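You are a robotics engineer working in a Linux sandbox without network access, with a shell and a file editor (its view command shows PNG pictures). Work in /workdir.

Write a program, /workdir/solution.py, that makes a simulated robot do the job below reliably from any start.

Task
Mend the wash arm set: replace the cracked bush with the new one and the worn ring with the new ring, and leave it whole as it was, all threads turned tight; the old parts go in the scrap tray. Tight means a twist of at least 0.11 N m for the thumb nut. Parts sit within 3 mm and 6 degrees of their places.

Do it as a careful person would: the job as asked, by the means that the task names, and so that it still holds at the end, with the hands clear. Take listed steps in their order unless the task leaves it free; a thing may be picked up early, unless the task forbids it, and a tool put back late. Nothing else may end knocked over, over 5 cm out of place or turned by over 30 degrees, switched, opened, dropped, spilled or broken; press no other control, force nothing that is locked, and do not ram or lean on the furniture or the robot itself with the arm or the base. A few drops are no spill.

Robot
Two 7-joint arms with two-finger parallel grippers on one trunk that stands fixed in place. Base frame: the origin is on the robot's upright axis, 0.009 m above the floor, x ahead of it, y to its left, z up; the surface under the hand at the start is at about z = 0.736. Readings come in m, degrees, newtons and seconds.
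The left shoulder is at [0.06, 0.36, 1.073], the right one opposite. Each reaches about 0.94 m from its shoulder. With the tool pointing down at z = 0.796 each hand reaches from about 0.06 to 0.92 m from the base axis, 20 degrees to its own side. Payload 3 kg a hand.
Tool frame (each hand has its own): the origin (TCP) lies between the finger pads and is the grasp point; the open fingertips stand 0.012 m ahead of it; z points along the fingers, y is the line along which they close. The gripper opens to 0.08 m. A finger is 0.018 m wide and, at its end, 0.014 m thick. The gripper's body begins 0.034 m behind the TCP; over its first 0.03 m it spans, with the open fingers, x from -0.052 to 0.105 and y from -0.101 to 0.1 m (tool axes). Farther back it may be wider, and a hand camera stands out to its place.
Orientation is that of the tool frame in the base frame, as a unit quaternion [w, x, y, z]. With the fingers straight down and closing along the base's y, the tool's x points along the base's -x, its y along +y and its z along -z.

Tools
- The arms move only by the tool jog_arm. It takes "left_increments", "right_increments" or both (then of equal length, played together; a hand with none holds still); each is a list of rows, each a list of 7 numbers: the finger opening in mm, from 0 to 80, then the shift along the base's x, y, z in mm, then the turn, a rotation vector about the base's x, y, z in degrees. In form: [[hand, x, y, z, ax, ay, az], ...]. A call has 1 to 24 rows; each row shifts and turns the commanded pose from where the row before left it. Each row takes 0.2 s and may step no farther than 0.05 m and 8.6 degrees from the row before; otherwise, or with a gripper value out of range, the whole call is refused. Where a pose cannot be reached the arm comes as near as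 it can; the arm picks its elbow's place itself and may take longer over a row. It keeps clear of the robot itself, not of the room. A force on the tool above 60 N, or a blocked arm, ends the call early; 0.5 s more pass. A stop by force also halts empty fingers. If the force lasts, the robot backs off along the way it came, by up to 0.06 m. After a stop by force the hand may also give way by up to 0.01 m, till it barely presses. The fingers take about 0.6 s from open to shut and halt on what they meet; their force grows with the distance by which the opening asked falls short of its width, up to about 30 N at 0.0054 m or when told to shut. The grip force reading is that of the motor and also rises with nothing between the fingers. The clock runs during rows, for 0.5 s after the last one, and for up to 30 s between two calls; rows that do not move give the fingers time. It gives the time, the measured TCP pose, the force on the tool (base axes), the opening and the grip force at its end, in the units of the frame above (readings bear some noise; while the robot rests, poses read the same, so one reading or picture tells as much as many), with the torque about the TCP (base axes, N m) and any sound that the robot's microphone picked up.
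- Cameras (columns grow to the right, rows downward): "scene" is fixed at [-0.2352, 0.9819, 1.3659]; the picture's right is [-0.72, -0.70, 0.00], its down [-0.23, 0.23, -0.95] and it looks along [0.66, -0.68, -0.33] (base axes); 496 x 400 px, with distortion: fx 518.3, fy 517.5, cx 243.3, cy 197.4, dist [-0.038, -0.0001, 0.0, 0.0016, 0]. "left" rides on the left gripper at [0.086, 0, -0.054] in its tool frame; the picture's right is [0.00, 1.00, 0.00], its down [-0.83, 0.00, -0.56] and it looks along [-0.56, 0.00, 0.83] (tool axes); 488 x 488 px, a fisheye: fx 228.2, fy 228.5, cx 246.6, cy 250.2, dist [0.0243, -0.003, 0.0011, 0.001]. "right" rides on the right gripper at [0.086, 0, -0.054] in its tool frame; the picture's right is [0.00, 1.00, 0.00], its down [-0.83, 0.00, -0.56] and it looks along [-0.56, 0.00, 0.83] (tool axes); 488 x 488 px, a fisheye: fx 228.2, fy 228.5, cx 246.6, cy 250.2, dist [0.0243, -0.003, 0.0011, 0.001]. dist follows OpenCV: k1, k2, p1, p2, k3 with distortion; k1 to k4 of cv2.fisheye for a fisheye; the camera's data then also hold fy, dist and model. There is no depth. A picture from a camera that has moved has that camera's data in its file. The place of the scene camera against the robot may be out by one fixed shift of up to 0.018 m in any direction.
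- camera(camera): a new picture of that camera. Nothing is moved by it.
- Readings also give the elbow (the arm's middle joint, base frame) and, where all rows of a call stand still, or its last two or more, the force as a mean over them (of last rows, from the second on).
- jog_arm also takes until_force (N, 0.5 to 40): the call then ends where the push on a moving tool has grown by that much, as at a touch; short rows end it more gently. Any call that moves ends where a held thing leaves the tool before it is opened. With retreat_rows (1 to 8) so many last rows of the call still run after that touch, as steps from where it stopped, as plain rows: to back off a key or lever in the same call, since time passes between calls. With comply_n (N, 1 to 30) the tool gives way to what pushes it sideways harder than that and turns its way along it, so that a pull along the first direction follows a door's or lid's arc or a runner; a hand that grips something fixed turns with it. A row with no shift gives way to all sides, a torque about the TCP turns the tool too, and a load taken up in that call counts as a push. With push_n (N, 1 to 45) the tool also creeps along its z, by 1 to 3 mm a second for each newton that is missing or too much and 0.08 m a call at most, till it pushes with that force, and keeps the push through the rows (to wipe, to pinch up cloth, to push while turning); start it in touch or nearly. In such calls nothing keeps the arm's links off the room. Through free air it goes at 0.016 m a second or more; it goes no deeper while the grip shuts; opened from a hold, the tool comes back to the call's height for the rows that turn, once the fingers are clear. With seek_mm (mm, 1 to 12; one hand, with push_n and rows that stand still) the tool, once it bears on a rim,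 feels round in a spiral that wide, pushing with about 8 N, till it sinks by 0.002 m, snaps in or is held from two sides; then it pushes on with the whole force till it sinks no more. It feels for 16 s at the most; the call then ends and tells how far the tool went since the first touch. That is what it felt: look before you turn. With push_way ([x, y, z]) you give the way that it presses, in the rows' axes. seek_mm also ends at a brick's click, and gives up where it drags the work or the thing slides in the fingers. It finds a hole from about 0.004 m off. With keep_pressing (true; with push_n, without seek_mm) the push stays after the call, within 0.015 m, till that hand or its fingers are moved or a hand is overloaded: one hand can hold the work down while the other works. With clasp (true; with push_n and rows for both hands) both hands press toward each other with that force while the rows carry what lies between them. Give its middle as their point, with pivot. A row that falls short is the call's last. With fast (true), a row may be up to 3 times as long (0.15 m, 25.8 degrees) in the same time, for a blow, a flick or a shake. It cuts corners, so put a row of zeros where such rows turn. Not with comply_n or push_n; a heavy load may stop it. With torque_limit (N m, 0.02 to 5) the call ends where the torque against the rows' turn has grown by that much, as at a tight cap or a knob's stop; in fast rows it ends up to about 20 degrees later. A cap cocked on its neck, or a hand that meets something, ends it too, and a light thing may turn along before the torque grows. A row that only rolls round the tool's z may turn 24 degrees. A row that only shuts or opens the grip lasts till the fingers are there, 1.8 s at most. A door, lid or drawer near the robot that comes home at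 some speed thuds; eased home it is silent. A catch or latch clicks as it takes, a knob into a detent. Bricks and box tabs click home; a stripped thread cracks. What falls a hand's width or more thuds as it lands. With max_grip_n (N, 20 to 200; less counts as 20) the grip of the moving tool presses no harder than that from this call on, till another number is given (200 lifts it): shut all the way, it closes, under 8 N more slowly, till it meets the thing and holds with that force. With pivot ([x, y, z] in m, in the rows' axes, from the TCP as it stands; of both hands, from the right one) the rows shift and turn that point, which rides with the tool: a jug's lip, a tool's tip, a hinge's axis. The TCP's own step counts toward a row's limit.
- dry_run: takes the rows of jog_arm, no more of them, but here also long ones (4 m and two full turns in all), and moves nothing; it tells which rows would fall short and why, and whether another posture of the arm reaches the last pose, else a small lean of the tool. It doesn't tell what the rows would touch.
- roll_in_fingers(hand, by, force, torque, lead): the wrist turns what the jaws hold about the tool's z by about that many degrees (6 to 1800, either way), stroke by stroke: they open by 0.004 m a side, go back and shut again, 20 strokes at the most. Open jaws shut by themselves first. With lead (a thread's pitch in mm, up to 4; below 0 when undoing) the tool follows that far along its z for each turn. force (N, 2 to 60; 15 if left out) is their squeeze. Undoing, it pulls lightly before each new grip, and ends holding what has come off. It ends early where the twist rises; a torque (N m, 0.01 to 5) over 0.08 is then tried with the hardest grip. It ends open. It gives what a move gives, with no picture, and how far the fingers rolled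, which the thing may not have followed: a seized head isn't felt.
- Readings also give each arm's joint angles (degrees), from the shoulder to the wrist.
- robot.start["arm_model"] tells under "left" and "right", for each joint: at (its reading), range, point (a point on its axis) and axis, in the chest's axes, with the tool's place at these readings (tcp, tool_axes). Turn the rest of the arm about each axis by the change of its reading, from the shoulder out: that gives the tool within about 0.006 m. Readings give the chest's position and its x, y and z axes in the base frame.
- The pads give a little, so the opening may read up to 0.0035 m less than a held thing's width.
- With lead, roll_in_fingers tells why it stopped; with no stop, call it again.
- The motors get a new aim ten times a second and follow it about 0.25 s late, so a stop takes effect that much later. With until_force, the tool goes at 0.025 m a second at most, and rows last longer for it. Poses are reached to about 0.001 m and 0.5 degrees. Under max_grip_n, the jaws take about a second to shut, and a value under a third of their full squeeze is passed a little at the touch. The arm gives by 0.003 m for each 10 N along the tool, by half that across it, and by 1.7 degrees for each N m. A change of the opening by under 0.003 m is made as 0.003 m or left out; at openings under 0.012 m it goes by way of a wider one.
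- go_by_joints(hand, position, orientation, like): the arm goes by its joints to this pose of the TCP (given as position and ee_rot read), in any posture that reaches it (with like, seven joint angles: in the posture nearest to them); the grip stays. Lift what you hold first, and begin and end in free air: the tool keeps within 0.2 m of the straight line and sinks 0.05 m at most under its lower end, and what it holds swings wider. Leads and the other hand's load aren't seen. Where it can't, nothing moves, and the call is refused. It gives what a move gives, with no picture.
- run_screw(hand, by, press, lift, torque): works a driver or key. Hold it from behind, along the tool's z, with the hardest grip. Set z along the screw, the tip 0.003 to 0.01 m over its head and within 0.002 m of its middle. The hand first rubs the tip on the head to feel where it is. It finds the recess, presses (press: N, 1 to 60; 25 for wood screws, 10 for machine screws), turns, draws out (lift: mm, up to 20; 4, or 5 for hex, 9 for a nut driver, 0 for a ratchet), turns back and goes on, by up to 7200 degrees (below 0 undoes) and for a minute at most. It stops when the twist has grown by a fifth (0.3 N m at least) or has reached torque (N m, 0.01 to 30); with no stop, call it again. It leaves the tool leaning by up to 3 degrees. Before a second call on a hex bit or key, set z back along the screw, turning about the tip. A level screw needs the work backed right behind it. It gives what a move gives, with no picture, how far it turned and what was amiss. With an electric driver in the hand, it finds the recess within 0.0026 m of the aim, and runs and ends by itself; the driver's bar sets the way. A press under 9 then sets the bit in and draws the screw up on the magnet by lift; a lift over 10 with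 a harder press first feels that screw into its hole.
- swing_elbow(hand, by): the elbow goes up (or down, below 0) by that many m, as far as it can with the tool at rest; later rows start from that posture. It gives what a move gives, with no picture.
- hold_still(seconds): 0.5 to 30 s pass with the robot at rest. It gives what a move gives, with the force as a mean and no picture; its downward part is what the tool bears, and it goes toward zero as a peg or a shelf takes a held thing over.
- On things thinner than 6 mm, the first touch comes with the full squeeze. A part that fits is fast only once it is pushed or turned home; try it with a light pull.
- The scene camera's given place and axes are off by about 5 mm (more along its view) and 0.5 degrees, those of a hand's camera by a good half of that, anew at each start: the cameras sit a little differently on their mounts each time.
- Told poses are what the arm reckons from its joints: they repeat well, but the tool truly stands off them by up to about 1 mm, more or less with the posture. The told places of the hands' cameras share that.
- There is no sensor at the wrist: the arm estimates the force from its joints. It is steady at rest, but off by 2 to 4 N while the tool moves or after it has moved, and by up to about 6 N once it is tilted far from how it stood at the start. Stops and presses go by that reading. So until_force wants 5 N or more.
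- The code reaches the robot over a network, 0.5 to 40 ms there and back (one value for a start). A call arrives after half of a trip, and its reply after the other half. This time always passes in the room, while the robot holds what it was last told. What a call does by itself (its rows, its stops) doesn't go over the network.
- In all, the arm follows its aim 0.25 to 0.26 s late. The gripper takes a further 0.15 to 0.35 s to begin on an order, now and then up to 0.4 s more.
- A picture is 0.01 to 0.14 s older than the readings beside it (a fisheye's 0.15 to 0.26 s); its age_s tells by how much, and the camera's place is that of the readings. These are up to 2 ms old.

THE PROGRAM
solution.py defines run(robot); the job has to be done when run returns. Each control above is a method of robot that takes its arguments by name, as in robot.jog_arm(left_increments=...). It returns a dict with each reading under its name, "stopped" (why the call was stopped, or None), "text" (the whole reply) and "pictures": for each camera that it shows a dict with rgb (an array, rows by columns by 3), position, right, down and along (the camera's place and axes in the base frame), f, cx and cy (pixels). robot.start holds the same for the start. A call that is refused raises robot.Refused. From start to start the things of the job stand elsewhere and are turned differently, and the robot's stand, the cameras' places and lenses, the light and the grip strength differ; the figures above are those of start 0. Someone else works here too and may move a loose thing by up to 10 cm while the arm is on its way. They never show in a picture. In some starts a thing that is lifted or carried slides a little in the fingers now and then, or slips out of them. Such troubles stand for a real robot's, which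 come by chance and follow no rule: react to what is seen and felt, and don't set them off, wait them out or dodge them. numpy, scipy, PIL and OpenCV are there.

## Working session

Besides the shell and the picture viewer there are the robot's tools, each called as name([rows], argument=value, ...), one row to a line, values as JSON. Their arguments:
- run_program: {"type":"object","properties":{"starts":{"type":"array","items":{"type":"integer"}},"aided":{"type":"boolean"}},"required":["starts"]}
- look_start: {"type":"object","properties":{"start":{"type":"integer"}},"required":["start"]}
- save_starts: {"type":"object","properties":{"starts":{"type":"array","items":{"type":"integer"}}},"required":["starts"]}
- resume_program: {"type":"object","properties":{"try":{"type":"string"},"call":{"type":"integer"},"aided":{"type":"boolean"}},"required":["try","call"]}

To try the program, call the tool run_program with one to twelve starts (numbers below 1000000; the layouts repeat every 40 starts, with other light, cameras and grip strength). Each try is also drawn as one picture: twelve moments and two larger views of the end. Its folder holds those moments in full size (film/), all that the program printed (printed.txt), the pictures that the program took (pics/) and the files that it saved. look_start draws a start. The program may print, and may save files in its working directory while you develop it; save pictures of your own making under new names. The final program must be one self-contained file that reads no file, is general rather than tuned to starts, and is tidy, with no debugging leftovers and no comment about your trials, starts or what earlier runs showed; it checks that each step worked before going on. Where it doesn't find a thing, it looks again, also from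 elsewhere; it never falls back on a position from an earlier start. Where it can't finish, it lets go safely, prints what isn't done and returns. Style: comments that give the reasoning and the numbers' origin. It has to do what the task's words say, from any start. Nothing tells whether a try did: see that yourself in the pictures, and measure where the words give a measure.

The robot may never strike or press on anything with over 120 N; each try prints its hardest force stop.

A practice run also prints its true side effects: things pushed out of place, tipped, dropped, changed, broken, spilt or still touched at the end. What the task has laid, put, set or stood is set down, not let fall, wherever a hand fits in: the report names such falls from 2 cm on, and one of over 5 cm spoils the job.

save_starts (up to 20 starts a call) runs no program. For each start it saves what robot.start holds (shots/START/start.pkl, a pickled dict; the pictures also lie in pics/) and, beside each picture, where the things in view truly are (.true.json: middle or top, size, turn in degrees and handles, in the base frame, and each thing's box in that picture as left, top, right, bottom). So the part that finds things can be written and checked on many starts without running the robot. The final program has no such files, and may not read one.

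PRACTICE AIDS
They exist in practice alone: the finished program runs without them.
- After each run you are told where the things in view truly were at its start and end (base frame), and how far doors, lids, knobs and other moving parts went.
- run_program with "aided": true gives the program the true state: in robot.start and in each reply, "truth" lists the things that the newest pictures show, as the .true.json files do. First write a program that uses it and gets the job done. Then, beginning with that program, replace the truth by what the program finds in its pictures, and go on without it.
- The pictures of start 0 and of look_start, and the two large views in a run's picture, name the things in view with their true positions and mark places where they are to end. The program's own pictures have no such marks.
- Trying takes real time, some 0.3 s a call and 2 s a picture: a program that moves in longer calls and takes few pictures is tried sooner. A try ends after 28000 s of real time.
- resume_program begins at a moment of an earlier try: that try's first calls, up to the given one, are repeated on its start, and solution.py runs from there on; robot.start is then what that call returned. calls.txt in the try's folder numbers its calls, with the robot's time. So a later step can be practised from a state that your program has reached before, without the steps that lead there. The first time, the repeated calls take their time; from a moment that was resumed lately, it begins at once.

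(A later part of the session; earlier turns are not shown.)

run_program(starts=[91,92,93,94,95,96,97,98,99,100,101,102])

```text
start 91: the program ran to its end; ended at 462 s after 271 calls; force stops 0; side effects: none; picture: runs/028_start91/film.png
truly, at the start (base frame, m): new bush middle [0.794, 0.147, 0.756], turned -125.0 degrees; grey wash arm middle [0.805, -0.093, 0.818], turned -102.0 degrees; new ring middle [0.656, 0.14, 0.755], turned 164.0 degrees; steel rinse arm middle [0.805, -0.093, 0.857], turned -102.0 degrees; thumb nut middle [0.805, -0.093, 0.878], turned -102.0 degrees; cracked bush middle [0.805, -0.093, 0.796], turned -102.0 degrees; worn ring middle [0.805, -0.093, 0.839], turned -102.0 degrees; scrap tray top [0.636, -0.374, 0.752], turned -102.0 degrees; scrap tray middle [0.636, -0.374, 0.763], turned -102.0 degrees; red crew t-shirt middle [0.741, -0.655, 0.786], its own corners (two of the hem, then the upper outer ends) [[0.647, -0.642, 0.745], [0.754, -0.639, 0.744], [0.634, -0.763, 0.754], [0.686, -0.582, 0.743]], the middle of its top edge [0.841, -0.709, 0.747], 12% lying open
truly, at the end (base frame, m): new bush middle [0.805, -0.092, 0.796], turned -169.0 degrees; grey wash arm middle [0.805, -0.092, 0.818], turned -102.0 degrees; new ring middle [0.804, -0.093, 0.839], turned 164.0 degrees; steel rinse arm middle [0.804, -0.092, 0.857], turned -102.0 degrees; thumb nut middle [0.805, -0.093, 0.878], turned 133.0 degrees; cracked bush middle [0.634, -0.384, 0.76], turned -163.0 degrees; worn ring middle [0.643, -0.337, 0.759], turned -102.0 degrees; scrap tray top [0.636, -0.374, 0.752], turned -102.0 degrees; scrap tray middle [0.636, -0.374, 0.763], turned -102.0 degrees; red crew t-shirt middle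 [0.741, -0.655, 0.786], its own corners (two of the hem, then the upper outer ends) [[0.647, -0.642, 0.745], [0.754, -0.639, 0.744], [0.634, -0.763, 0.754], [0.686, -0.582, 0.743]], the middle of its top edge [0.841, -0.709, 0.747], 12% lying open
Done: the set is whole and tight, and the old parts are in the tray.

start 92: the program ran to its end; ended at 553 s after 312 calls; force stops 0; side effects: none; picture: runs/028_start92/film.png
truly, at the start (base frame, m): new bush middle [0.607, 0.114, 0.753], turned 121.0 degrees; grey wash arm middle [0.788, 0.039, 0.815], turned -80.0 degrees; new ring middle [0.546, 0.212, 0.751], turned -172.0 degrees; steel rinse arm middle [0.788, 0.039, 0.854], turned -80.0 degrees; thumb nut middle [0.788, 0.039, 0.875], turned -80.0 degrees; cracked bush middle [0.788, 0.039, 0.793], turned -80.0 degrees; worn ring middle [0.788, 0.039, 0.836], turned -80.0 degrees; scrap tray top [0.739, -0.285, 0.749], turned -80.0 degrees; scrap tray middle [0.739, -0.285, 0.76], turned -80.0 degrees; green kit board middle [0.758, 0.034, 0.742], turned -80.0 degrees
truly, at the end (base frame, m): new bush middle [0.789, 0.039, 0.793], turned 62.0 degrees; grey wash arm middle [0.789, 0.038, 0.815], turned -80.0 degrees; new ring middle [0.789, 0.039, 0.836], turned -81.0 degrees; steel rinse arm middle [0.789, 0.039, 0.854], turned -80.0 degrees; thumb nut middle [0.789, 0.039, 0.875], turned 159.0 degrees; cracked bush middle [0.741, -0.296, 0.757], turned -107.0 degrees; worn ring middle [0.733, -0.249, 0.756], turned -64.0 degrees; scrap tray top [0.74, -0.285, 0.749], turned -80.0 degrees
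Done: the set is whole and tight, and the old parts are in the tray.

start 93: the program ran to its end; ended at 603 s after 347 calls; force stops 0; side effects: none; picture: runs/028_start93/film.png
truly, at the start (base frame, m): new bush middle [0.59, 0.222, 0.767], turned -15.0 degrees; grey wash arm middle [0.705, -0.033, 0.829], turned -97.0 degrees; new ring middle [0.564, 0.115, 0.766], turned -49.0 degrees; steel rinse arm middle [0.705, -0.033, 0.868], turned -97.0 degrees; thumb nut middle [0.705, -0.033, 0.889], turned -97.0 degrees; cracked bush middle [0.705, -0.033, 0.807], turned -97.0 degrees; worn ring middle [0.705, -0.033, 0.85], turned -97.0 degrees; scrap tray top [0.563, -0.328, 0.763], turned -97.0 degrees; scrap tray middle [0.563, -0.328, 0.774], turned -97.0 degrees; service stand middle [0.705, -0.033, 0.826], turned -97.0 degrees; green kit board middle [0.676, -0.029, 0.756], turned -97.0 degrees; red crew t-shirt middle [0.693, -0.598, 0.797], its own corners (two of the hem, then the upper outer ends) [[0.599, -0.594, 0.756], [0.705, -0.581, 0.755], [0.597, -0.716, 0.765], [0.632, -0.53, 0.754]], the middle of its top edge [0.798, -0.643, 0.758], 12% lying open
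truly, at the end (base frame, m): new bush middle [0.707, -0.033, 0.807], turned 32.0 degrees; grey wash arm middle [0.706, -0.032, 0.829], turned -97.0 degrees; new ring middle [0.707, -0.033, 0.85], turned -49.0 degrees; steel rinse arm middle [0.706, -0.033, 0.868], turned -97.0 degrees; thumb nut middle [0.706, -0.033, 0.889], turned -109.0 degrees; cracked bush middle [0.562, -0.338, 0.771], turned -131.0 degrees; worn ring middle [0.566, -0.29, 0.77], turned -97.0 degrees; scrap tray top [0.564, -0.328, 0.763], turned -97.0 degrees; scrap tray middle [0.564, -0.328, 0.774], turned -97.0 degrees; red crew t-shirt middle [0.693, -0.598, 0.797], its own corners (two of the hem, then the upper outer ends) [[0.599, -0.594, 0.756], [0.705, -0.581, 0.755], [0.597, -0.716, 0.765], [0.632, -0.53, 0.754]], the middle of its top edge [0.798, -0.643, 0.758], 12% lying open
Trying again: the new bush slipped out of the fingers.
Trying again: the steel rinse arm slipped out of the fingers.
Done: the set is whole and tight, and the old parts are in the tray.

start 94: the program ran to its end; ended at 542 s after 350 calls; force stops 0; side effects: none; picture: runs/028_start94/film.png
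truly, at the start (base frame, m): new bush middle [0.743, 0.044, 0.757], turned 37.0 degrees; grey wash arm middle [0.778, -0.192, 0.819], turned -105.0 degrees; new ring middle [0.734, -0.049, 0.756], turned 157.0 degrees; steel rinse arm middle [0.778, -0.192, 0.858], turned -105.0 degrees; thumb nut middle [0.778, -0.192, 0.879], turned -105.0 degrees; cracked bush middle [0.778, -0.192, 0.797], turned -105.0 degrees; worn ring middle [0.778, -0.192, 0.84], turned -105.0 degrees; scrap tray top [0.598, -0.465, 0.753], turned -105.0 degrees; scrap tray middle [0.598, -0.465, 0.764], turned -105.0 degrees
truly, at the end (base frame, m): new bush middle [0.778, -0.192, 0.797], turned -1.0 degrees; grey wash arm middle [0.778, -0.191, 0.819], turned -105.0 degrees; new ring middle [0.779, -0.191, 0.84], turned 163.0 degrees; steel rinse arm middle [0.779, -0.192, 0.858], turned -104.0 degrees; thumb nut middle [0.779, -0.191, 0.879], turned 130.0 degrees; cracked bush middle [0.595, -0.477, 0.761], turned -129.0 degrees; worn ring middle [0.605, -0.43, 0.76], turned -105.0 degrees; scrap tray top [0.598, -0.465, 0.753], turned -105.0 degrees; scrap tray middle [0.598, -0.465, 0.764], turned -105.0 degrees; red crew t-shirt middle [0.691, -0.75, 0.787], its own corners (two of the hem, then the upper outer ends) [[0.598, -0.734, 0.746], [0.705, -0.735, 0.745], [0.58, -0.854, 0.755], [0.639, -0.675, 0.744]], the middle of its top edge [0.789, -0.809, 0.748], 12% lying open
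Trying again: the jaws shut to 0 mm, not on the new ring.
Done: the set is whole and tight, and the old parts are in the tray.

start 95: the program ran to its end; ended at 679 s after 399 calls; force stops 0; side effects: none; picture: runs/028_start95/film.png
truly, at the start (base frame, m): new bush middle [0.538, 0.198, 0.751], turned -176.0 degrees; grey wash arm middle [0.717, 0.005, 0.813], turned -87.0 degrees; new ring middle [0.638, 0.169, 0.75], turned -11.0 degrees; steel rinse arm middle [0.717, 0.005, 0.852], turned -87.0 degrees; thumb nut middle [0.717, 0.005, 0.873], turned -87.0 degrees; cracked bush middle [0.717, 0.005, 0.791], turned -87.0 degrees; worn ring middle [0.717, 0.005, 0.834], turned -87.0 degrees; scrap tray top [0.627, -0.31, 0.747], turned -87.0 degrees; scrap tray middle [0.627, -0.31, 0.758], turned -87.0 degrees; green kit board middle [0.687, 0.003, 0.74], turned -87.0 degrees; service stand middle [0.717, 0.005, 0.81], turned -87.0 degrees
truly, at the end (base frame, m): new bush middle [0.717, 0.005, 0.791], turned 84.0 degrees; grey wash arm middle [0.472, -0.016, 0.751], turned -90.0 degrees; new ring middle [0.638, 0.169, 0.75], turned -11.0 degrees; steel rinse arm middle [0.585, -0.042, 0.754], turned -87.0 degrees; thumb nut middle [0.701, 0.264, 0.752], turned 14.0 degrees; cracked bush middle [0.625, -0.3, 0.755], turned -167.0 degrees; worn ring middle [0.63, -0.345, 0.754], turned 117.0 degrees; scrap tray top [0.627, -0.31, 0.747], turned -87.0 degrees; scrap tray middle [0.627, -0.31, 0.758], turned -87.0 degrees
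Trying again: the grey wash arm slipped out of the fingers.
Trying again: the hand met something on its way down.
Trying again: the hand met something on its way down.
Trying again: the hand met something on its way down.
Trying again: the hand met something on its way down.
Trying again: the hand met something on its way down.
Trying again: the hand met something on its way down.
Trying again: the hand met something on its way down.
Trying again: the hand met something on its way down.
Trying again: the hand met something on its way down.
Trying again: the hand met something on its way down.
Trying again: the hand met something on its way down.
Stopped: the grey wash arm has not arrived after 12 attempts. Not done: put the wash arm back; fit the new ring; put the rinse arm back; screw the thumb nut on tight; check that the rinse arm is still in line; check that the old parts are still in the tray.

start 96: the program ran to its end; ended at 523 s after 292 calls; force stops 0; side effects: none; picture: runs/028_start96/film.png
truly, at the start (base frame, m): new bush middle [0.587, 0.286, 0.753], turned -117.0 degrees; grey wash arm middle [0.768, 0.097, 0.815], turned -78.0 degrees; new ring middle [0.48, 0.161, 0.746], turned 142.0 degrees; steel rinse arm middle [0.768, 0.097, 0.854], turned -78.0 degrees; thumb nut middle [0.768, 0.097, 0.875], turned -78.0 degrees; cracked bush middle [0.768, 0.097, 0.793], turned -78.0 degrees; worn ring middle [0.768, 0.097, 0.836], turned -78.0 degrees; scrap tray top [0.727, -0.228, 0.749], turned -78.0 degrees; scrap tray middle [0.727, -0.228, 0.76], turned -78.0 degrees
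truly, at the end (base frame, m): new bush middle [0.768, 0.097, 0.793], turned 141.0 degrees; grey wash arm middle [0.769, 0.096, 0.815], turned -79.0 degrees; new ring middle [0.768, 0.097, 0.836], turned 144.0 degrees; steel rinse arm middle [0.768, 0.096, 0.854], turned -78.0 degrees; thumb nut middle [0.768, 0.097, 0.875], turned 162.0 degrees; cracked bush middle [0.723, -0.211, 0.757], turned -98.0 degrees; worn ring middle [0.734, -0.262, 0.756], turned 146.0 degrees; scrap tray top [0.728, -0.228, 0.749], turned -78.0 degrees
Done: the set is whole and tight, and the old parts are in the tray.

start 97: the program ran to its end; ended at 526 s after 297 calls; force stops 0; side effects: none; picture: runs/028_start97/film.png
truly, at the start (base frame, m): new bush middle [0.718, 0.231, 0.753], turned -73.0 degrees; grey wash arm middle [0.797, 0.052, 0.815], turned -84.0 degrees; new ring middle [0.546, 0.156, 0.746], turned 21.0 degrees; steel rinse arm middle [0.797, 0.052, 0.854], turned -84.0 degrees; thumb nut middle [0.797, 0.052, 0.876], turned -84.0 degrees; cracked bush middle [0.797, 0.052, 0.793], turned -84.0 degrees; worn ring middle [0.797, 0.052, 0.836], turned -84.0 degrees; scrap tray top [0.726, -0.268, 0.749], turned -84.0 degrees; scrap tray middle [0.726, -0.268, 0.76], turned -84.0 degrees
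truly, at the end (base frame, m): new bush middle [0.797, 0.051, 0.793], turned -135.0 degrees; grey wash arm middle [0.797, 0.051, 0.815], turned -85.0 degrees; new ring middle [0.796, 0.051, 0.836], turned 111.0 degrees; steel rinse arm middle [0.796, 0.051, 0.854], turned -84.0 degrees; thumb nut middle [0.797, 0.051, 0.876], turned 153.0 degrees; cracked bush middle [0.724, -0.258, 0.757], turned -63.0 degrees; worn ring middle [0.729, -0.305, 0.756], turned -159.0 degrees; scrap tray top [0.726, -0.268, 0.749], turned -84.0 degrees
Done: the set is whole and tight, and the old parts are in the tray.

start 98: the program ran to its end; ended at 531 s after 297 calls; force stops 0; side effects: none; picture: runs/028_start98/film.png
truly, at the start (base frame, m): new bush middle [0.466, 0.186, 0.744], turned -4.0 degrees; grey wash arm middle [0.762, 0.102, 0.812], turned -80.0 degrees; new ring middle [0.673, 0.308, 0.749], turned -11.0 degrees; steel rinse arm middle [0.762, 0.102, 0.851], turned -80.0 degrees; thumb nut middle [0.762, 0.102, 0.872], turned -80.0 degrees; cracked bush middle [0.762, 0.102, 0.79], turned -80.0 degrees; worn ring middle [0.762, 0.102, 0.833], turned -80.0 degrees; scrap tray top [0.715, -0.222, 0.746], turned -80.0 degrees; scrap tray middle [0.715, -0.222, 0.757], turned -80.0 degrees; green kit board middle [0.733, 0.097, 0.739], turned -80.0 degrees; service stand middle [0.762, 0.102, 0.808], turned -80.0 degrees
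truly, at the end (base frame, m): new bush middle [0.762, 0.102, 0.79], turned 48.0 degrees; grey wash arm middle [0.762, 0.103, 0.812], turned -80.0 degrees; new ring middle [0.762, 0.103, 0.833], turned -10.0 degrees; steel rinse arm middle [0.763, 0.103, 0.851], turned -80.0 degrees; thumb nut middle [0.762, 0.102, 0.872], turned 159.0 degrees; cracked bush middle [0.718, -0.239, 0.754], turned -53.0 degrees; worn ring middle [0.708, -0.187, 0.753], turned -65.0 degrees; scrap tray top [0.715, -0.222, 0.746], turned -80.0 degrees
Done: the set is whole and tight, and the old parts are in the tray.

start 99: the program ran to its end; ended at 543 s after 315 calls; force stops 0; side effects: none; picture: runs/028_start99/film.png
truly, at the start (base frame, m): new bush middle [0.481, 0.184, 0.755], turned -116.0 degrees; grey wash arm middle [0.702, 0.108, 0.818], turned -84.0 degrees; new ring middle [0.543, 0.226, 0.755], turned 146.0 degrees; steel rinse arm middle [0.702, 0.108, 0.857], turned -84.0 degrees; thumb nut middle [0.702, 0.108, 0.879], turned -84.0 degrees; cracked bush middle [0.702, 0.108, 0.796], turned -84.0 degrees; worn ring middle [0.702, 0.108, 0.839], turned -84.0 degrees; scrap tray top [0.631, -0.212, 0.752], turned -84.0 degrees; scrap tray middle [0.631, -0.212, 0.763], turned -84.0 degrees; service stand middle [0.702, 0.108, 0.815], turned -84.0 degrees; green kit board middle [0.672, 0.105, 0.745], turned -84.0 degrees
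truly, at the end (base frame, m): new bush middle [0.702, 0.107, 0.796], turned -28.0 degrees; grey wash arm middle [0.702, 0.106, 0.818], turned -84.0 degrees; new ring middle [0.702, 0.107, 0.839], turned 144.0 degrees; steel rinse arm middle [0.702, 0.107, 0.857], turned -83.0 degrees; thumb nut middle [0.702, 0.107, 0.879], turned -48.0 degrees; cracked bush middle [0.631, -0.224, 0.76], turned -106.0 degrees; worn ring middle [0.622, -0.173, 0.759], turned -84.0 degrees; scrap tray top [0.631, -0.212, 0.752], turned -84.0 degrees
Trying again: the grey wash arm slipped out of the fingers.
Done: the set is whole and tight, and the old parts are in the tray.

start 100: the program ran to its end; ended at 510 s after 292 calls; force stops 0; side effects: none; picture: runs/028_start100/film.png
truly, at the start (base frame, m): new bush middle [0.728, 0.197, 0.763], turned 137.0 degrees; grey wash arm middle [0.755, 0.049, 0.825], turned -95.0 degrees; new ring middle [0.629, 0.279, 0.762], turned 108.0 degrees; steel rinse arm middle [0.755, 0.049, 0.864], turned -95.0 degrees; thumb nut middle [0.755, 0.049, 0.885], turned -95.0 degrees; cracked bush middle [0.755, 0.049, 0.803], turned -95.0 degrees; worn ring middle [0.755, 0.049, 0.846], turned -95.0 degrees; scrap tray top [0.624, -0.251, 0.759], turned -95.0 degrees; scrap tray middle [0.624, -0.251, 0.77], turned -95.0 degrees
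truly, at the end (base frame, m): new bush middle [0.756, 0.05, 0.803], turned 125.0 degrees; grey wash arm middle [0.755, 0.049, 0.825], turned -96.0 degrees; new ring middle [0.755, 0.05, 0.846], turned 107.0 degrees; steel rinse arm middle [0.756, 0.049, 0.864], turned -96.0 degrees; thumb nut middle [0.755, 0.05, 0.885], turned -55.0 degrees; cracked bush middle [0.624, -0.263, 0.767], turned -41.0 degrees; worn ring middle [0.628, -0.213, 0.766], turned 71.0 degrees; scrap tray top [0.624, -0.251, 0.759], turned -95.0 degrees; red crew t-shirt middle [0.764, -0.516, 0.793], its own corners (two of the hem, then the upper outer ends) [[0.67, -0.516, 0.752], [0.776, -0.499, 0.751], [0.673, -0.638, 0.761], [0.701, -0.451, 0.75]], the middle of its top edge [0.871, -0.557, 0.754], 12% lying open
Done: the set is whole and tight, and the old parts are in the tray.

start 101: the program ran to its end; ended at 534 s after 314 calls; force stops 0; side effects: none; picture: runs/028_start101/film.png
truly, at the start (base frame, m): new bush middle [0.633, 0.268, 0.753], turned -55.0 degrees; grey wash arm middle [0.733, 0.045, 0.815], turned -81.0 degrees; new ring middle [0.631, 0.158, 0.752], turned -41.0 degrees; steel rinse arm middle [0.733, 0.045, 0.854], turned -81.0 degrees; thumb nut middle [0.733, 0.045, 0.875], turned -81.0 degrees; cracked bush middle [0.733, 0.045, 0.793], turned -81.0 degrees; worn ring middle [0.733, 0.045, 0.836], turned -81.0 degrees; scrap tray top [0.676, -0.277, 0.749], turned -81.0 degrees; scrap tray middle [0.676, -0.277, 0.76], turned -81.0 degrees; service stand middle [0.733, 0.045, 0.811], turned -81.0 degrees; green kit board middle [0.704, 0.041, 0.742], turned -81.0 degrees; wash arm leaflet middle [0.975, 0.081, 0.871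], turned -81.0 degrees
truly, at the end (base frame, m): new bush middle [0.733, 0.044, 0.793], turned -131.0 degrees; grey wash arm middle [0.733, 0.044, 0.815], turned -81.0 degrees; new ring middle [0.733, 0.045, 0.836], turned -126.0 degrees; steel rinse arm middle [0.733, 0.045, 0.854], turned -81.0 degrees; thumb nut middle [0.733, 0.044, 0.875], turned 158.0 degrees; cracked bush middle [0.674, -0.269, 0.757], turned -134.0 degrees; worn ring middle [0.678, -0.314, 0.756], turned -141.0 degrees; scrap tray top [0.676, -0.277, 0.749], turned -81.0 degrees
Trying again: the cracked bush is not where it was.
Done: the set is whole and tight, and the old parts are in the tray.

start 102: the program ran to its end; ended at 534 s after 301 calls; force stops 0; side effects: none; picture: runs/028_start102/film.png
truly, at the start (base frame, m): new bush middle [0.729, 0.1, 0.76], turned 160.0 degrees; grey wash arm middle [0.715, -0.061, 0.822], turned -96.0 degrees; new ring middle [0.539, 0.143, 0.759], turned -162.0 degrees; steel rinse arm middle [0.715, -0.061, 0.861], turned -96.0 degrees; thumb nut middle [0.715, -0.061, 0.882], turned -96.0 degrees; cracked bush middle [0.715, -0.061, 0.8], turned -96.0 degrees; worn ring middle [0.715, -0.061, 0.843], turned -96.0 degrees; scrap tray top [0.581, -0.359, 0.756], turned -96.0 degrees; scrap tray middle [0.581, -0.359, 0.767], turned -96.0 degrees
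truly, at the end (base frame, m): new bush middle [0.716, -0.061, 0.8], turned 119.0 degrees; grey wash arm middle [0.716, -0.061, 0.822], turned -95.0 degrees; new ring middle [0.716, -0.061, 0.843], turned -162.0 degrees; steel rinse arm middle [0.716, -0.061, 0.861], turned -96.0 degrees; thumb nut middle [0.716, -0.061, 0.882], turned -100.0 degrees; cracked bush middle [0.579, -0.369, 0.764], turned -122.0 degrees; worn ring middle [0.583, -0.321, 0.763], turned -95.0 degrees; scrap tray top [0.581, -0.359, 0.756], turned -96.0 degrees; scrap tray middle [0.581, -0.359, 0.767], turned -96.0 degrees; red crew t-shirt middle [0.717, -0.626, 0.79], its own corners (two of the hem, then the upper outer ends) [[0.623, -0.625, 0.749], [0.729, -0.609, 0.748], [0.624, -0.746, 0.758], [0.654, -0.56, 0.747]], the middle of its top edge [0.823, -0.669, 0.751], 12% lying open
Trying again: the new bush slipped out of the fingers.
Done: the set is whole and tight, and the old parts are in the tray.
```

```bash
cd /workdir; ls runs/028_start95 runs/028_start95/pics | head -20; ls runs/028_start95/pics | tail -5; grep -n "^BOARD\|^PLATE\|^STUD\|^SHAFT" dev/sol.py; sed -n '150,215p' runs/028_start95/calls.txt | cut -c1-240
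```

```text
runs/028_start95:
calls.txt
film
film.png
pics
printed.txt
solution.py

runs/028_start95/pics:
000_left.json
000_left.png
000_right.json
000_right.png
000_scene.json
000_scene.png
004_left.json
004_left.png
006_left.json
006_left.png
009_left.json
435_left.png
439_left.json
439_left.png
441_left.json
441_left.png
429:BOARD = np.array([175, 440])    # half sizes of the green board; its x points away from the robot
430:BOARD_THICKNESS = 6
431:BOARD_COLOUR = (-0.39, -0.29)   # its logs of red and blue to green where grey things look grey
432:PLATE = (74.3, 58.8, 12.4)      # half sizes and height of the top of the stand's plate, inside its bevel
433:SHAFT, STUD = 121, 133          # heights at which the spindle's shaft and its thread end
150 254.1 s jog_arm
151 255.7 s jog_arm
152 257.4 s jog_arm
153 257.8 s dry_run
154 260.9 s jog_arm
155 261.4 s camera
156 264.0 s jog_arm
157 265.5 s jog_arm
158 266.6 s jog_arm
159 268.0 s jog_arm
160 268.4 s camera
161 270.8 s jog_arm
162 270.8 s dry_run
163 274.5 s jog_arm
164 275.0 s camera
165 276.5 s jog_arm
166 277.0 s camera
167 277.9 s jog_arm
168 279.2 s jog_arm
169 280.8 s jog_arm
170 282.3 s jog_arm
171 282.4 s dry_run
172 285.4 s jog_arm
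173 285.9 s camera
174 287.0 s jog_arm
175 291.8 s jog_arm
176 292.9 s jog_arm
177 294.2 s jog_arm
178 294.7 s camera
179 294.7 s dry_run
180 294.8 s dry_run
181 294.8 s dry_run
182 298.2 s jog_arm
183 298.7 s camera
184 301.1 s jog_arm
185 301.5 s camera
186 303.1 s jog_arm
187 304.8 s jog_arm
188 306.4 s jog_arm
189 307.6 s jog_arm
190 308.9 s jog_arm
191 309.9 s jog_arm
192 310.4 s camera
193 310.4 s dry_run
194 314.4 s jog_arm
195 314.8 s camera
196 314.8 s dry_run
197 317.8 s jog_arm
198 318.2 s camera
199 318.2 s dry_run
200 321.8 s jog_arm
201 322.2 s camera
202 331.9 s dry_run
203 334.5 s jog_arm
204 334.9 s camera
205 337.3 s jog_arm
206 337.8 s camera
207 339.3 s jog_arm
208 341.2 s jog_arm
209 341.9 s jog_arm
210 343.3 s jog_arm
211 343.7 s camera
212 343.8 s dry_run
213 347.7 s jog_arm
214 348.1 s camera
215 348.1 s dry_run
```

View /workdir/runs/028_start95/film.png

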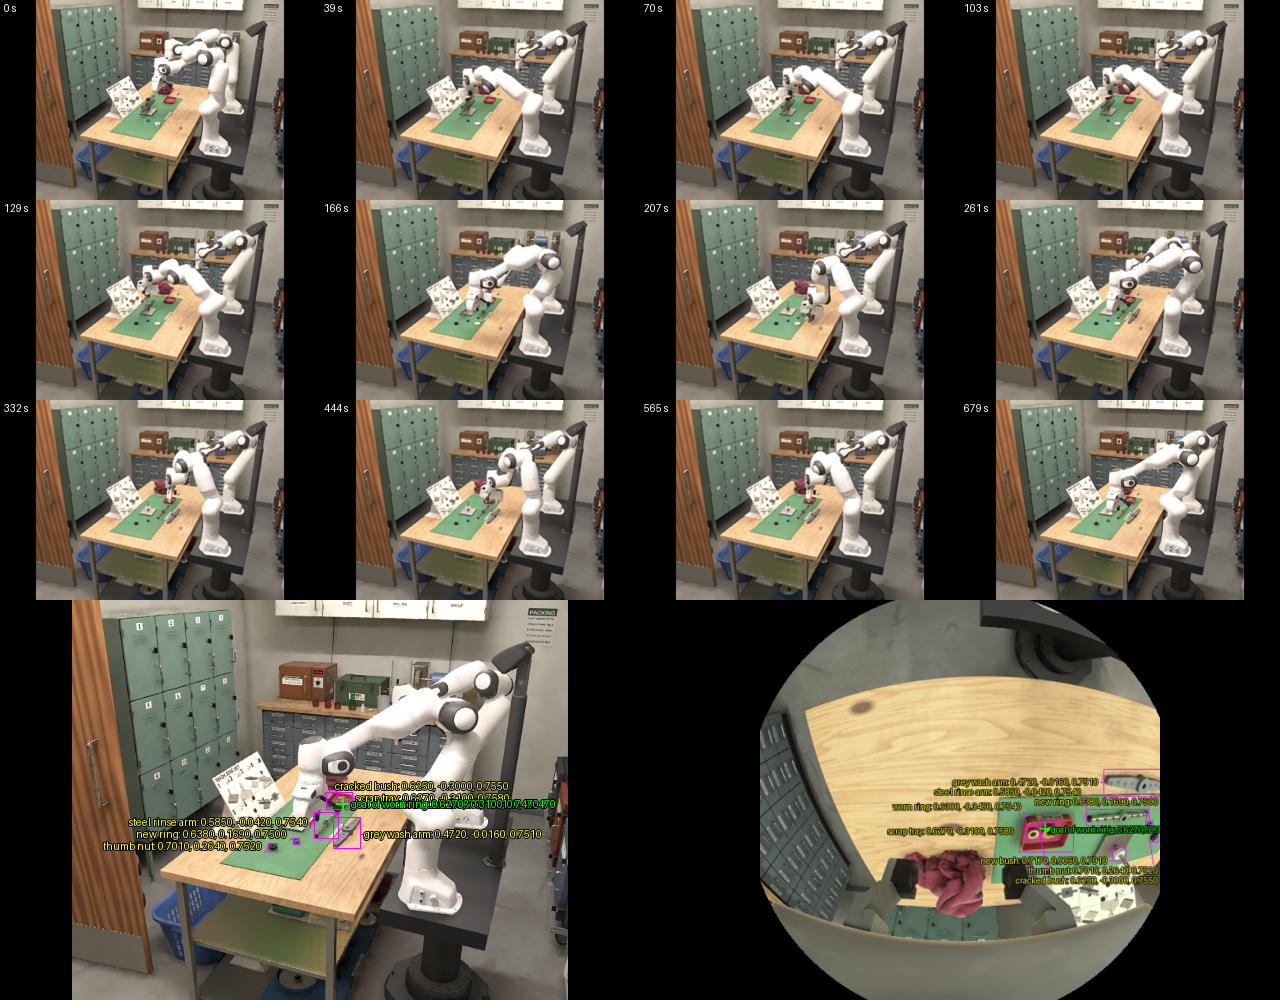

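```bash
cd /workdir; sed -n "$(grep -n '^class Job' dev/sol.py | head -1 | cut -d: -f1),+330p" dev/sol.py
```

```text
class Job:
    def __init__(self, robot):
        self.robot = robot
        self.hands = [Hand(robot, "left"), Hand(robot, "right")]
        self.bench = None
        self.main = None          # the hand that works at the spindle

    def steps(self):
        return [
            ("find the set, the new parts and the tray", self.survey),
            ("take the thumb nut off", lambda: self.lay_aside(self.bench.nut)),
            ("take the rinse arm off", lambda: self.lay_aside(self.bench.rinse_arm)),
            ("put the worn ring in the tray", lambda: self.scrap(self.bench.old_ring)),
            ("take the wash arm off", lambda: self.lay_aside(self.bench.wash_arm)),
            ("put the cracked bush in the tray", lambda: self.scrap(self.bench.old_bush)),
            ("fit the new bush", lambda: self.mount(self.bench.new_bush)),
            ("lay the new ring ready", lambda: self.lay_ready(self.bench.new_ring)),
            ("lay the thumb nut ready", lambda: self.lay_ready(self.bench.nut)),
            ("put the wash arm back", lambda: self.mount(self.bench.wash_arm)),
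            ("fit the new ring", lambda: self.mount(self.bench.new_ring)),
            ("put the rinse arm back", lambda: self.mount(self.bench.rinse_arm)),
            ("screw the thumb nut on tight", lambda: self.mount(self.bench.nut)),
            ("check that the rinse arm is still in line", lambda: self.line_up(self.bench.rinse_arm)),
            ("check that the old parts are still in the tray", self.check_tray),
        ]

    # ----- getting about

    @property
    def carry(self):
        return self.bench.board.p[2] + CARRY

    def along_board(self, hand):
        """The yaw at which the hand's camera is on its own side and looks along the board."""
        return self.bench.board.yaw - 90 * hand.sign

    def nearer_hand(self, thing):
        return min(self.hands, key=lambda hand: apart(hand.shoulder, thing.pose.p))

    def route(self, hand, aim, start=None):
        """Up, over and to the aim at carrying height or above."""
        start, aim = start or hand.aim, aim.at(max(aim.p[2], self.carry))
        route = [start.at(self.carry)] if start.p[2] < self.carry - 3 else []

        def drawn_in(point):
            # Upright, the tool reaches 800; leaning it has to start well inside that.
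            out = (point.p - hand.shoulder) * min(1, 700 / apart(point.p, hand.shoulder))
            return Aim(hand.shoulder + out, point.yaw).at(self.carry + 10)

        if start.lean > LEAN / 2 > aim.lean:
            route.append(drawn_in(start))
        elif start.lean < LEAN / 2 < aim.lean:
            route.append(drawn_in(aim))
        elif hand.part and hand.part.long and abs(aim.yaw - start.yaw) > 10:
            route.append(replace(start.at(self.carry), yaw=aim.yaw))     # swing it where it lay
        return route + [aim]

    def rest(self, hand):
        """Out to the hand's own side, 300 over the board, clear of the work and the other arm."""
        if not hand.resting:
            hand.go(*self.route(hand, Aim(np.array([400, 530 * hand.sign, self.carry + 134]), 0)))
            if hand.sags:
                hand.raise_elbow()
            hand.resting = True

    def travel(self, hand, aim):
        for other in self.hands:
            if other is not hand:
                self.rest(other)
        hand.go(*self.route(hand, aim))

    def first_in_reach(self, options, deeper=0):
        """The first (hand, aim, ...) that the arm can go down to, or so much deeper, and come back from; or None."""
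        for option in options:
            hand, aim = option[:2]
            for other in self.hands:
                if other is not hand:
                    self.rest(other)
            back = self.route(hand, replace(aim, lean=0), aim)[:-1]
            if hand.can_reach(self.route(hand, aim) + [aim.raised(-deeper)] + back):
                return option
        return None

    # ----- looking

    def survey(self):
        views = [hand.view(self.robot.start["pictures"][hand.side]) for hand in self.hands]
        whole = make_whole_set()
        for x in (500, 620, 400, None):
            # The table is told to be at about 736; the fit finds the board's true height.
            board = find_board(views, 750)
            if board:
                self.bench = bench = Bench(board)
                if bench.locate(whole, *views, radius=300):
                    break
            if x is None:
                raise Stuck("the board with the stand is not to be seen")
            for hand in self.hands:
                hand.go(Aim(np.array([x, 220 * hand.sign, 1080]), 0))
            views = [hand.look() for hand in self.hands]
        self.main = self.nearer_hand(whole)
        views += self.calibrate(whole)
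        bench.stand.pose, bench.stand.doubt = whole.pose, 1.5
        bench.stack = [bench.old_bush, bench.wash_arm, bench.old_ring, bench.rinse_arm, bench.nut]
        for part in bench.stack:
            part.pose = bench.seat(part)
        for thing in (bench.tray, bench.new_bush, bench.new_ring):
            if not bench.locate(thing, *views, radius=480):
                self.search(thing)

    def calibrate(self, whole):
        """Look at the whole set from three sides, for its height and the turn of the camera's mount.

        A bore has to meet the spindle within about 1 mm. The fingers tell the camera's place
        well enough for that, but not its pitch, which shows when opposite views have to agree.
        """
        bench, hand, views = self.bench, self.main, []
        for _ in range(ATTEMPTS):
            before = whole.pose
            yaw = [bench.board.yaw, self.along_board(hand), hand.yaw_at(before.p, -55) - STROKE / 2][len(views)]
            ahead = 0 if views else -70
            self.travel(hand, Aim(before.p + bench.board.R @ (ahead, 0, CARRY - ahead), yaw))
            view = hand.look()
            if not bench.locate(whole, view):
                self.search(whole)
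            views = views + [view] if apart(before.p, whole.pose.p) < (8 if views else 30) else []
            if len(views) == 3:
                break
        else:
            raise Stuck("the stand does not stay in its place")
        found = fit(views, whole.outline, whole.pose, (3, 3, 5, 0, 0, 2), whole.solids,
                    reaches=(10, 8, 5, 3, 2), mount_play=(0.1, 0.1, 0.1, 0.3, 0.3, 0.3))
        if found.match < 0.5 or not hand.sightings:
            raise Stuck("the views of the set do not agree")
        hand.mount, hand.calibrated = views[-1].mount, True
        whole.pose, bench.board.p[2] = found.pose, found.pose.p[2]
        bench.board = fit(views, board_outline, bench.board, (5, 5, 0, 0, 0, 0.5)).pose
        return views

    def look_round(self, spot):
        """Views of a spot from up to three sides."""
        bench, views = self.bench, []
        hand = min(self.hands, key=lambda hand: apart(hand.shoulder, spot) + 80 * hand.resting)
        for roll in (50, -50, -170):
            yaw = bench.board.yaw + roll * hand.sign
            aims = [Aim(spot - turn(z=yaw) @ (short, 0, 0) - bench.board.R @ (nearer, 0, 0), yaw).at(self.carry)
                    for nearer in (0, 50, 100, 150) for short in (40, 0)]
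            option = self.first_in_reach((hand, aim) for aim in aims if apart(aim.p, hand.shoulder) < 800
                                         and bench.gap(aim.tool.world(hand_points(80)), []) > MARGIN)
            if option:
                hand.jaws = 80
                self.travel(*option)
                views.append(hand.look())
        return views

    def search_fallen(self, part):
        """Look round the place where a part fell, and then round others, till it is found right below."""
        bench = self.bench
        spots = bench.board.world(grid([-200, 0], [-280, 0, 280], [0]))
        for spot in [part.pose.p, *sorted(spots, key=lambda spot: apart(spot, part.pose.p))]:
            for near in (40, 80):
                pose = bench.find_fallen(self.look_round(spot), part, np.append(spot[:2], bench.board.p[2]))
                if not pose:
                    break
                if apart(pose.p, spot) < near:
                    part.pose = pose
                    return
                spot = pose.p
        raise Stuck(f"the {part.name} is not to be found")

    def search(self, thing):
        """Look for a thing from one place after another, beginning near where it was."""
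        bench = self.bench
        spots = list(bench.board.world(grid([-180, -20], [-250, 0, 250], [CARRY + 50])))
        if thing.pose:
            spots.sort(key=lambda spot: apart(spot, thing.pose.p))
        for roll in (0, -90):
            for spot in spots:
                hand = min(self.hands, key=lambda hand: apart(hand.shoulder, spot) + 150 * hand.resting)
                aim = Aim(spot, bench.board.yaw + roll * hand.sign)
                if self.first_in_reach([(hand, aim)]):
                    self.travel(hand, aim)
                    if bench.locate(thing, hand.look(), radius=480):
                        return
        raise Stuck(f"the {thing.name} is not to be found")

    def look_at_stand(self, hand):
        view = hand.look()
        if not self.bench.follow(self.bench.stand, view):
            raise Mishap("the stand is not where it was")
        return view

    def check_hold(self, hand, view):
        """Measure the held part in the fingers; tells whether it was made out."""
        found = self.bench.find_held(view, hand.part)
        if found:
            hand.part.pose, hand.hold = found.pose, hand.tool.inverse() @ found.pose
        return bool(found)

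    def recover(self, part):
        """After a mishap: lay down what is still held, draw back and find the part again."""
        bench = self.bench
        hand = next((hand for hand in self.hands if not hand.resting), self.main)
        if hand.part:
            self.lift(hand)
            self.lay_down(hand, self.main, part.lean)
            return
        hand.set_jaws(max(hand.jaws, part.width + 12))
        hand.go(hand.aim.at(max(self.carry, hand.tool.p[2])))
        view = hand.look()
        if not bench.follow(bench.stand, view) and apart(part.pose.p, bench.stand.pose.p) < 60:
            self.search(bench.stand)
        if part in bench.stack:
            bench.stack.remove(part)
        if apart(part.pose.p, bench.stand.pose.p) < 60:
            self.travel(self.main, Aim(bench.stand.pose.p, self.along_board(self.main)))
            view = self.look_at_stand(self.main)
            if bench.locate_on_spindle(view, part, np.arange(part.seat, STUD + 2, 6)):
                bench.stack.append(part)
                return
        part.pose = bench.grounded(part, part.pose)
        if part.dropped or not bench.locate(part, view):
            self.search_fallen(part)
            part.dropped |= part.pose.tilt > TIPPED

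    # ----- choosing grips and places

    def grips(self, hand, part, pose, lean, room, blockers, margin=MARGIN):
        """Aims at which the hand holds the part at pose, as (cost, aim), the best first.

        room is how much wider than the part the jaws will open there. margin is to shrink from
        plan to grip, so that a millimetre's difference between two looks overthrows no plan.
        """
        holding, axes, pose = hand.part is part, pose.R, part.stance(pose)
        if lean:
            # The wrist stays on the inner side of the arm's line, or its joints would flip over.
            # They have most room where it is about 690 from the shoulder.
            yaws = hand.yaw_at(pose.p, np.arange(-170, -25, 10))
            costs = [abs(apart(Aim(pose.p, yaw, lean).tool.world((0, 0, -WRIST)), hand.shoulder) - 690) / 60
                     for yaw in yaws]
        elif part.long:
            held = part.pose.yaw - hand.tool.yaw if holding else 0
            yaws, costs = [self.along_board(hand) + wrap(pose.yaw - held - self.along_board(hand), 180)], [0]
        else:
            yaws = self.along_board(hand) + np.arange(-180, 181, 15)
            yaws = yaws[abs(yaws - hand.yaw_at(pose.p, -55)) < 135]
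            costs = abs(yaws - (self.along_board(hand) if hand is self.main else 0)) / 90
            beyond, out = self.bench.overhang(pose.p)
            if -3 < beyond < 50:      # at the board's edge the jaws had better close along it
                costs += 6 * abs(np.sin(np.radians(yaws) - np.arctan2(out[1], out[0])))
        if holding:
            offset, span = hand.hold.p, hand.span
        else:
            # Leaning, the TCP stays 3 short of the bore, which keeps the palm 10 off the spindle.
            offset, span = Aim(np.zeros(3), 0, lean).tool.local((-3 if lean else part.back, 0, -part.grip)), part.width
        options = []
        for yaw, cost in zip(yaws, costs):
            aim = hand.aim_at(pose.p, offset, yaw, lean)
            if part.long:       # it may slope
                aim = aim.raised(axes[2, 0] * pose.local(aim.p)[0])
            elif abs(aim.tool.R[:, 1] @ axes[:, 2]) > 0.3:      # the jaws have to close across its axis
                continue
            if 300 < apart(aim.p, hand.shoulder) < (900 if lean else 820):
                gap = self.bench.gap(hand.posed(aim).world(hand_points(span + room)), blockers)
                if gap > margin:
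                    options.append((cost + max(0, 12 - gap) / 4, aim))
        return sorted(options, key=lambda option: option[0])

    def spindle_grips(self, part, pose):
        """Aims for a part on the spindle; the grips are made to clear the stand and the stack."""
        blockers = self.bench.blockers(part, self.bench.stand, *self.bench.stack)
        return [aim for _, aim in self.grips(self.main, part, pose, part.lean, 20, blockers)]

    def with_arms_on(self, part):
        """The blockers as they will be when the part's turn comes to go on the spindle."""
        bench = self.bench
        return bench.blockers(part) + [(bench.seat(arm), arm.solids)
                                       for arm in (bench.wash_arm, bench.rinse_arm) if arm.seat < part.seat]

    def free_places(self, hand, own_lean, taker, lean):
        """Yields (hand, aim) to lay the held part down where taker can grip it at that lean."""
        bench, part = self.bench, hand.part
        inside = BOARD - abs(part.points[:, 1::-1]).max(0) - 2
        before_board = -BOARD[0] - np.arange(50, 130, 15)       # with room for a finger in between
        local = grid([*before_board, *np.arange(-inside[0], 80, 12)], np.arange(-inside[1], inside[1], 20), [0])
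        spots = bench.board.world(local)
        stretch = np.maximum(apart(spots, hand.shoulder), apart(spots, taker.shoulder))
        costs = apart(spots, part.pose.p) + apart(spots, bench.stand.pose.p) + 5 * np.maximum(0, stretch - 720)
        if not part.long:               # small parts show better on the green, and stand firmer off its edge
            costs += 1000 * (local[:, 0] < -BOARD[0]) + 100 * (local[:, 0] < 12 - inside[0])
        if part is bench.nut:           # the strip before the stand is the only one long enough for the arms
            costs += 1000 * (abs(local[:, 1]) < 260)
        for place in part.places:       # if it has to be laid down again, something was amiss there
            costs += 300 * (apart(spots, place) < 40)
        now, later, laid = bench.blockers(part), self.with_arms_on(part), replace(part)
        for wanted in (30, 18, 8):      # 30 lets a finger in between it and its neighbours
            for index in np.argsort(costs):
                pose = bench.grounded(part, upright(spots[index], bench.board.yaw + 90))
                if stretch[index] < 785 and bench.gap(pose.world(part.points), later) > wanted:
                    if self.grips(taker, laid, pose, lean, 20, later, 3 * MARGIN):
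                        for _, aim in self.grips(hand, part, pose, own_lean, 12, now)[:2]:
                            yield hand, aim

    def tray_places(self, hand):
        """(hand, aim) to lay the held part in the tray, the best first."""
        bench, part = self.bench, hand.part
        blockers, options = bench.blockers(part), []
        # The ring comes first and goes to one end, so that the bush has room.
        for x, y in grid([-36, 36] if part is bench.old_ring else np.arange(-36, 37, 6), [-12, 0, 12]):
            pose = bench.tray.pose @ Pose((x, y, TRAY_FLOOR))
            gap = bench.gap(pose.world(part.points), blockers)
            if gap > MARGIN:
                cost = max(0, 10 - gap) / 4
                options += [(cost + more, aim) for more, aim in self.grips(hand, part, pose, 0, 8, blockers)[:1]]
        return [(hand, aim) for _, aim in sorted(options, key=lambda option: option[0])[:6]]

    # ----- gripping and setting down

    def reach_for(self, part):
        """Bring the main hand's open jaws round a part on the spindle."""
        bench, hand = self.bench, self.main
        option = self.first_in_reach((hand, aim) for aim in self.spindle_grips(part, part.pose))
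        if not option:
            raise Stuck(f"the {part.name} on the spindle is out of reach")
        aim, before = option[1], part.pose
        hand.jaws = part.width + 20
        self.travel(hand, aim)
        view = self.look_at_stand(hand)
        bench.refresh(view, bench.stand)
        if apart(before.p, part.pose.p) > 10:
            raise Mishap("the stand has been moved")
```

```bash
cd /workdir; n=$(grep -n '^class Job' dev/sol.py | head -1 | cut -d: -f1); sed -n "$((n+331)),$((n+560))p" dev/sol.py
```

```text
        if not bench.locate_on_spindle(view, part, [part.pose.p[2] - bench.board.p[2]]):
            raise Mishap(f"the {part.name} is not seen on the spindle")
        if abs(part.pose.p[2] - bench.seat(part).p[2]) < 4:
            part.pose.p = bench.seat(part).p
        aim = min(self.spindle_grips(part, part.pose), key=lambda new: abs(new.yaw - aim.yaw), default=aim)
        self.descend(hand, aim, 10)

    def descend(self, hand, aim, slowly):
        """Straight down to a grip, feeling the way over the last stretch."""
        above = [aim.at(hand.tool.p[2])] if apart(aim.p, hand.tool.p) > 2 else []
        hand.lower(*above, aim.raised(slowly))
        if hand.feel(aim) and hand.tool.p[2] > aim.p[2] + 3:
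            raise Mishap("the hand met something on its way down")

    def lift(self, hand):
        """Raise the held part to carrying height; along the spindle so gently that the stand stays."""
        part, stand = hand.part, self.bench.stand.pose
        if apart(part.pose.p, stand.p) < 10:
            start = hand.aim
            clear = start.raised(max(8, stand.p[2] + SHAFT + 3 - part.pose.p[2]))
            if all(hand.feel(clear, force=12) for _ in range(3)):       # half the set's weight
                hand.feel(start)
                hand.release(12)
                raise Mishap(f"the {part.name} binds on the spindle")
        hand.go(hand.aim.at(self.carry), step=30)

    def best_grip(self, part, taker, lean):
        """(hand, aim, room, handle) for a lying part, by taker at that lean if that will do; or None."""
        other, blockers = self.hands[taker is self.hands[0]], self.bench.blockers(part)
        ways = [(taker, lean if part.pose.tilt < 8 else 0), (taker, 0), (other, 0), (taker, LEAN), (other, LEAN)]
        return self.first_in_reach(
            (hand, aim, room, handle) for handle in part.handles()
            for hand, lean in dict.fromkeys(ways) if not (lean and part.long) for room in (20, 10, 6)
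            for _, aim in self.grips(hand, handle, part.pose, lean, room, blockers)[:5])

    def pick_up(self, part, taker, lean):
        """Take a part from wherever it is; gives the hand that has it."""
        bench = self.bench
        for hand in self.hands:
            if hand.sags:
                self.rest(hand)
        if part in bench.stack:
            if part is bench.nut:
                self.unscrew()
            else:
                self.reach_for(part)
                self.main.grasp(part, part.width)
            bench.stack.remove(part)
            self.lift(self.main)
            return self.main

        option = self.best_grip(part, taker, lean)
        if not option:
            raise Buried(f"neither hand can get at the {part.name}")
        hand, aim, room, handle = option
        hand.jaws = handle.width + room
        self.travel(hand, aim)
        # One view more tells nothing new of a part that lies askew.
        for height in () if bench.lies_askew(part) else (None, CLOSE_LOOK):
            if height:
                hand.lower(aim.raised(height))
            view, before = hand.look(), part.pose
            if not height:
                bench.refresh(view, part)
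            if not bench.locate(part, view) or apart(before.p, part.pose.p) > 15:
                raise Mishap(f"the {part.name} is not where it was")
            if part.pose.tilt < 5 and abs(part.pose.p[2] - bench.floor(part.pose.p)) < 2:
                flat = bench.grounded(part, part.pose)
                found = bench.confirm(view, part, [flat], (3, 3, 0.3, 0, 0, 3 * part.long))
                part.pose = found.pose if found else flat
            grips = self.grips(hand, handle, part.pose, aim.lean, room, bench.blockers(part), MARGIN / 3)
            aim = next((new for _, new in grips if abs(new.yaw - aim.yaw) < 5), None)
            if not aim:
                raise Mishap(f"the way to the {part.name} has changed")
        self.descend(hand, aim, part.height + 2)
        hand.grasp(part, handle.width)
        self.lift(hand)
        if part.pose.tilt > TIPPED:
            self.set_upright(hand, handle, taker, lean)
            part.dropped = True
            raise Mishap(f"the {part.name} had to be turned over first")
        return hand

    def set_upright(self, hand, handle, taker, lean):
        """Lay a part that is held askew down so that it comes to lie on its foot, or at least on a face."""
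        part, tilt = hand.part, hand.part.pose.tilt
        if tilt > (75 if part.long else 160) and handle.back == part.handles()[0].back:
            self.lay_down(self.hand_over(hand, handle.width), taker, lean)
        else:
            # Leaning otherwise than at the grip, the hand topples a round part that stood on its rim.
            self.lay_down(hand, taker, lean, topple=not part.long and 50 < tilt < 130)

    def hand_over(self, hand, span):
        """The hands tip towards each other till the free one can take the part from its top; gives that hand."""
        part, other = hand.part, self.hands[hand is self.hands[0]]
        meeting = np.array([MEETING, 0, self.carry + 130])
        # The giver's yaw turns the top towards the taker. For an arm their cameras point apart;
        # on a round part their jaws lie crosswise.
        away = part.long and hand.hold.R[1, 2] * hand.sign > 0.5
        yaws = (-180 * away * hand.sign, (-90 if not part.long else 0 if away else -180) * other.sign)
        give = hand.aim_at(meeting, hand.hold.p, yaws[0])
        _, y, z = (give.tool @ hand.hold).R[:, 2]
        tip = np.array([-hand.sign * (np.degrees(np.arctan2(-hand.sign * y, z)) % 360) / 2, 0, 0])
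        try:
            self.travel(hand, give)
            hand.go(replace(give, tip=tip))
            top, opposite = part.pose.R[:, 2], part.pose.world((-part.pose.local(hand.tool.p)[0], 0, part.grip))
            take = Aim(opposite, yaws[1], 0, part.pose.tilt * np.cross(UP, top) / np.hypot(*top[:2]))
            other.jaws = span + 16
            other.go(Aim(take.p + (0, 260 * other.sign, 0), take.yaw))
            other.go(*(replace(take, p=take.p + distance * top) for distance in (160, 40)))
            other.feel(take)
            other.grasp(part, span)
            hand.release(12)
        finally:
            for each in sorted(self.hands, key=lambda each: bool(each.part)):
                if each.part:
                    each.go(each.aim)
                elif not each.resting:
                    each.jog([[each.jaws, *-40 * each.tool.R[:, 2], 0, 0, 0]] * 4)
                    self.rest(each)
        return other

    def set_down(self, hand, room, anyhow):
        """Lower the held part till it stands; let go if that is on the floor, or anyhow. Tells whether it did."""
        bench, part = self.bench, hand.part
        above, floor = hand.aim, bench.floor(part.pose.p)

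        def clearance():
            return part.pose.world(part.points)[:, 2].min() - floor

        part.places.append(part.pose.p)
        hand.lower(above.raised(14 - clearance()))
        for _ in range(3):
            # The fingertips touch at the latest. A tipped part is pressed till it turns level between them.
            touched = hand.feel(above.at(floor + 7), force=TOUCH if part.pose.tilt < 5 else 2 * TOUCH)
            if touched and clearance() > 4:     # a false touch, unless the part has slid down
                self.check_hold(hand, hand.look())
            stands = touched and clearance() < 4
            if stands:
                break
        if not (stands or anyhow):
            return False
        hand.release(room)
        part.pose = bench.grounded(part, part.pose)
        hand.go(above)
        if not bench.locate(part, hand.look()):
            part.dropped |= not stands
            raise Mishap(f"the {part.name} is not where it was laid")
        return True

    def carry_to(self, hand, places, room):
        """Set the held part down at the first of places(); tells whether any was in reach."""
        bench, part = self.bench, hand.part
        tried = len(part.places)
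        for _ in range(ATTEMPTS):
            option = self.first_in_reach(islice(places(), 30), deeper=12)
            if not option:
                return False
            self.travel(hand, option[1])
            view, floor = hand.look(), bench.floor(part.pose.p)
            self.check_hold(hand, view)
            bench.refresh(view, part)
            aim = hand.aim.raised(floor - part.pose.p[2])
            points = hand.posed(aim).world(np.vstack([hand.hold.world(part.points), hand_points(hand.span + room)]))
            free = floor == bench.floor(part.pose.p) and bench.gap(points, bench.blockers(part)) > MARGIN / 2
            # If it stands too high at a second place as well, it hangs lower in the fingers than it looks.
            if free and self.set_down(hand, room, anyhow=len(part.places) > tried):
                return True
        raise Stuck("things do not stay in their places")

    def lay_down(self, hand, taker, lean, topple=False):
        own_lean = LEAN - hand.aim.lean if topple else hand.aim.lean
        if not self.carry_to(hand, lambda: self.free_places(hand, own_lean, taker, lean), 12):
            raise Stuck(f"there is no room to lay the {hand.part.name} down")

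    def thread(self, part):
        """Lower the held part over the spindle till it bears; tells whether its hold allowed that."""
        bench, hand = self.bench, self.main
        # The nut bears on the start of its thread, 8 over its seat.
        foot = part.seat + 8 * (part is bench.nut)

        def aims():
            pose = bench.stand.pose @ Pose(foot * UP)
            if part is bench.nut:
                return [hand.aim_at(pose.p, hand.hold.p, self.stroke_ends()[1])]
            return self.spindle_grips(part, pose)

        for approach in range(4):
            option = self.first_in_reach((hand, aim) for aim in aims())
            if not option:
                raise Stuck("the spindle is out of reach")
            # From right above, the wash arm's blade would hide the stand.
            planned, aside = option[1], bench.board.R @ (-60 * bool(part.back), 0, 0)
            self.travel(hand, replace(planned, p=planned.p + aside))
            if not self.check_hold(hand, self.look_at_stand(hand)) or part.pose.tilt > 5:
                return False
            aim = min(aims(), key=lambda aim: abs(aim.yaw - planned.yaw), default=None)
            if aim and apart(planned.p, aim.p) < 10:
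                hand.lower(aim.at(self.carry), aim.raised(STUD + 4 - foot))
                # Seeking may drag the loose stand, and would lever the wash arm round in the fingers.
                if self.slide_down(aim, foot, may_seek=approach > 0 and not part.back):
                    return True
                self.lift(hand)
        return False

    def slide_down(self, aim, foot, may_seek):
        """Push the held part down the spindle to the height foot; tells whether it got there."""
        hand, part = self.main, self.main.part

        def height():
            return part.pose.p[2] - self.bench.board.p[2]

        # A first stop may be an error of the force estimate, or the bore centring on the shaft's taper.
        for _ in range(3):
            hand.feel(aim.at(hand.tool.p[2] + foot - 3 - height()))
            if height() > foot + 2.5:
                self.check_hold(hand, hand.look())
            if height() < foot + 2.5:
                return True
            on_the_end = SHAFT - 2 < height() < SHAFT + 3 or height() > STUD - 2
            if part.pose.tilt > 7 or on_the_end and not may_seek:
                break
            if on_the_end:
                hand.seek()
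        return False

    # ----- the nut

    def stroke_ends(self):
```

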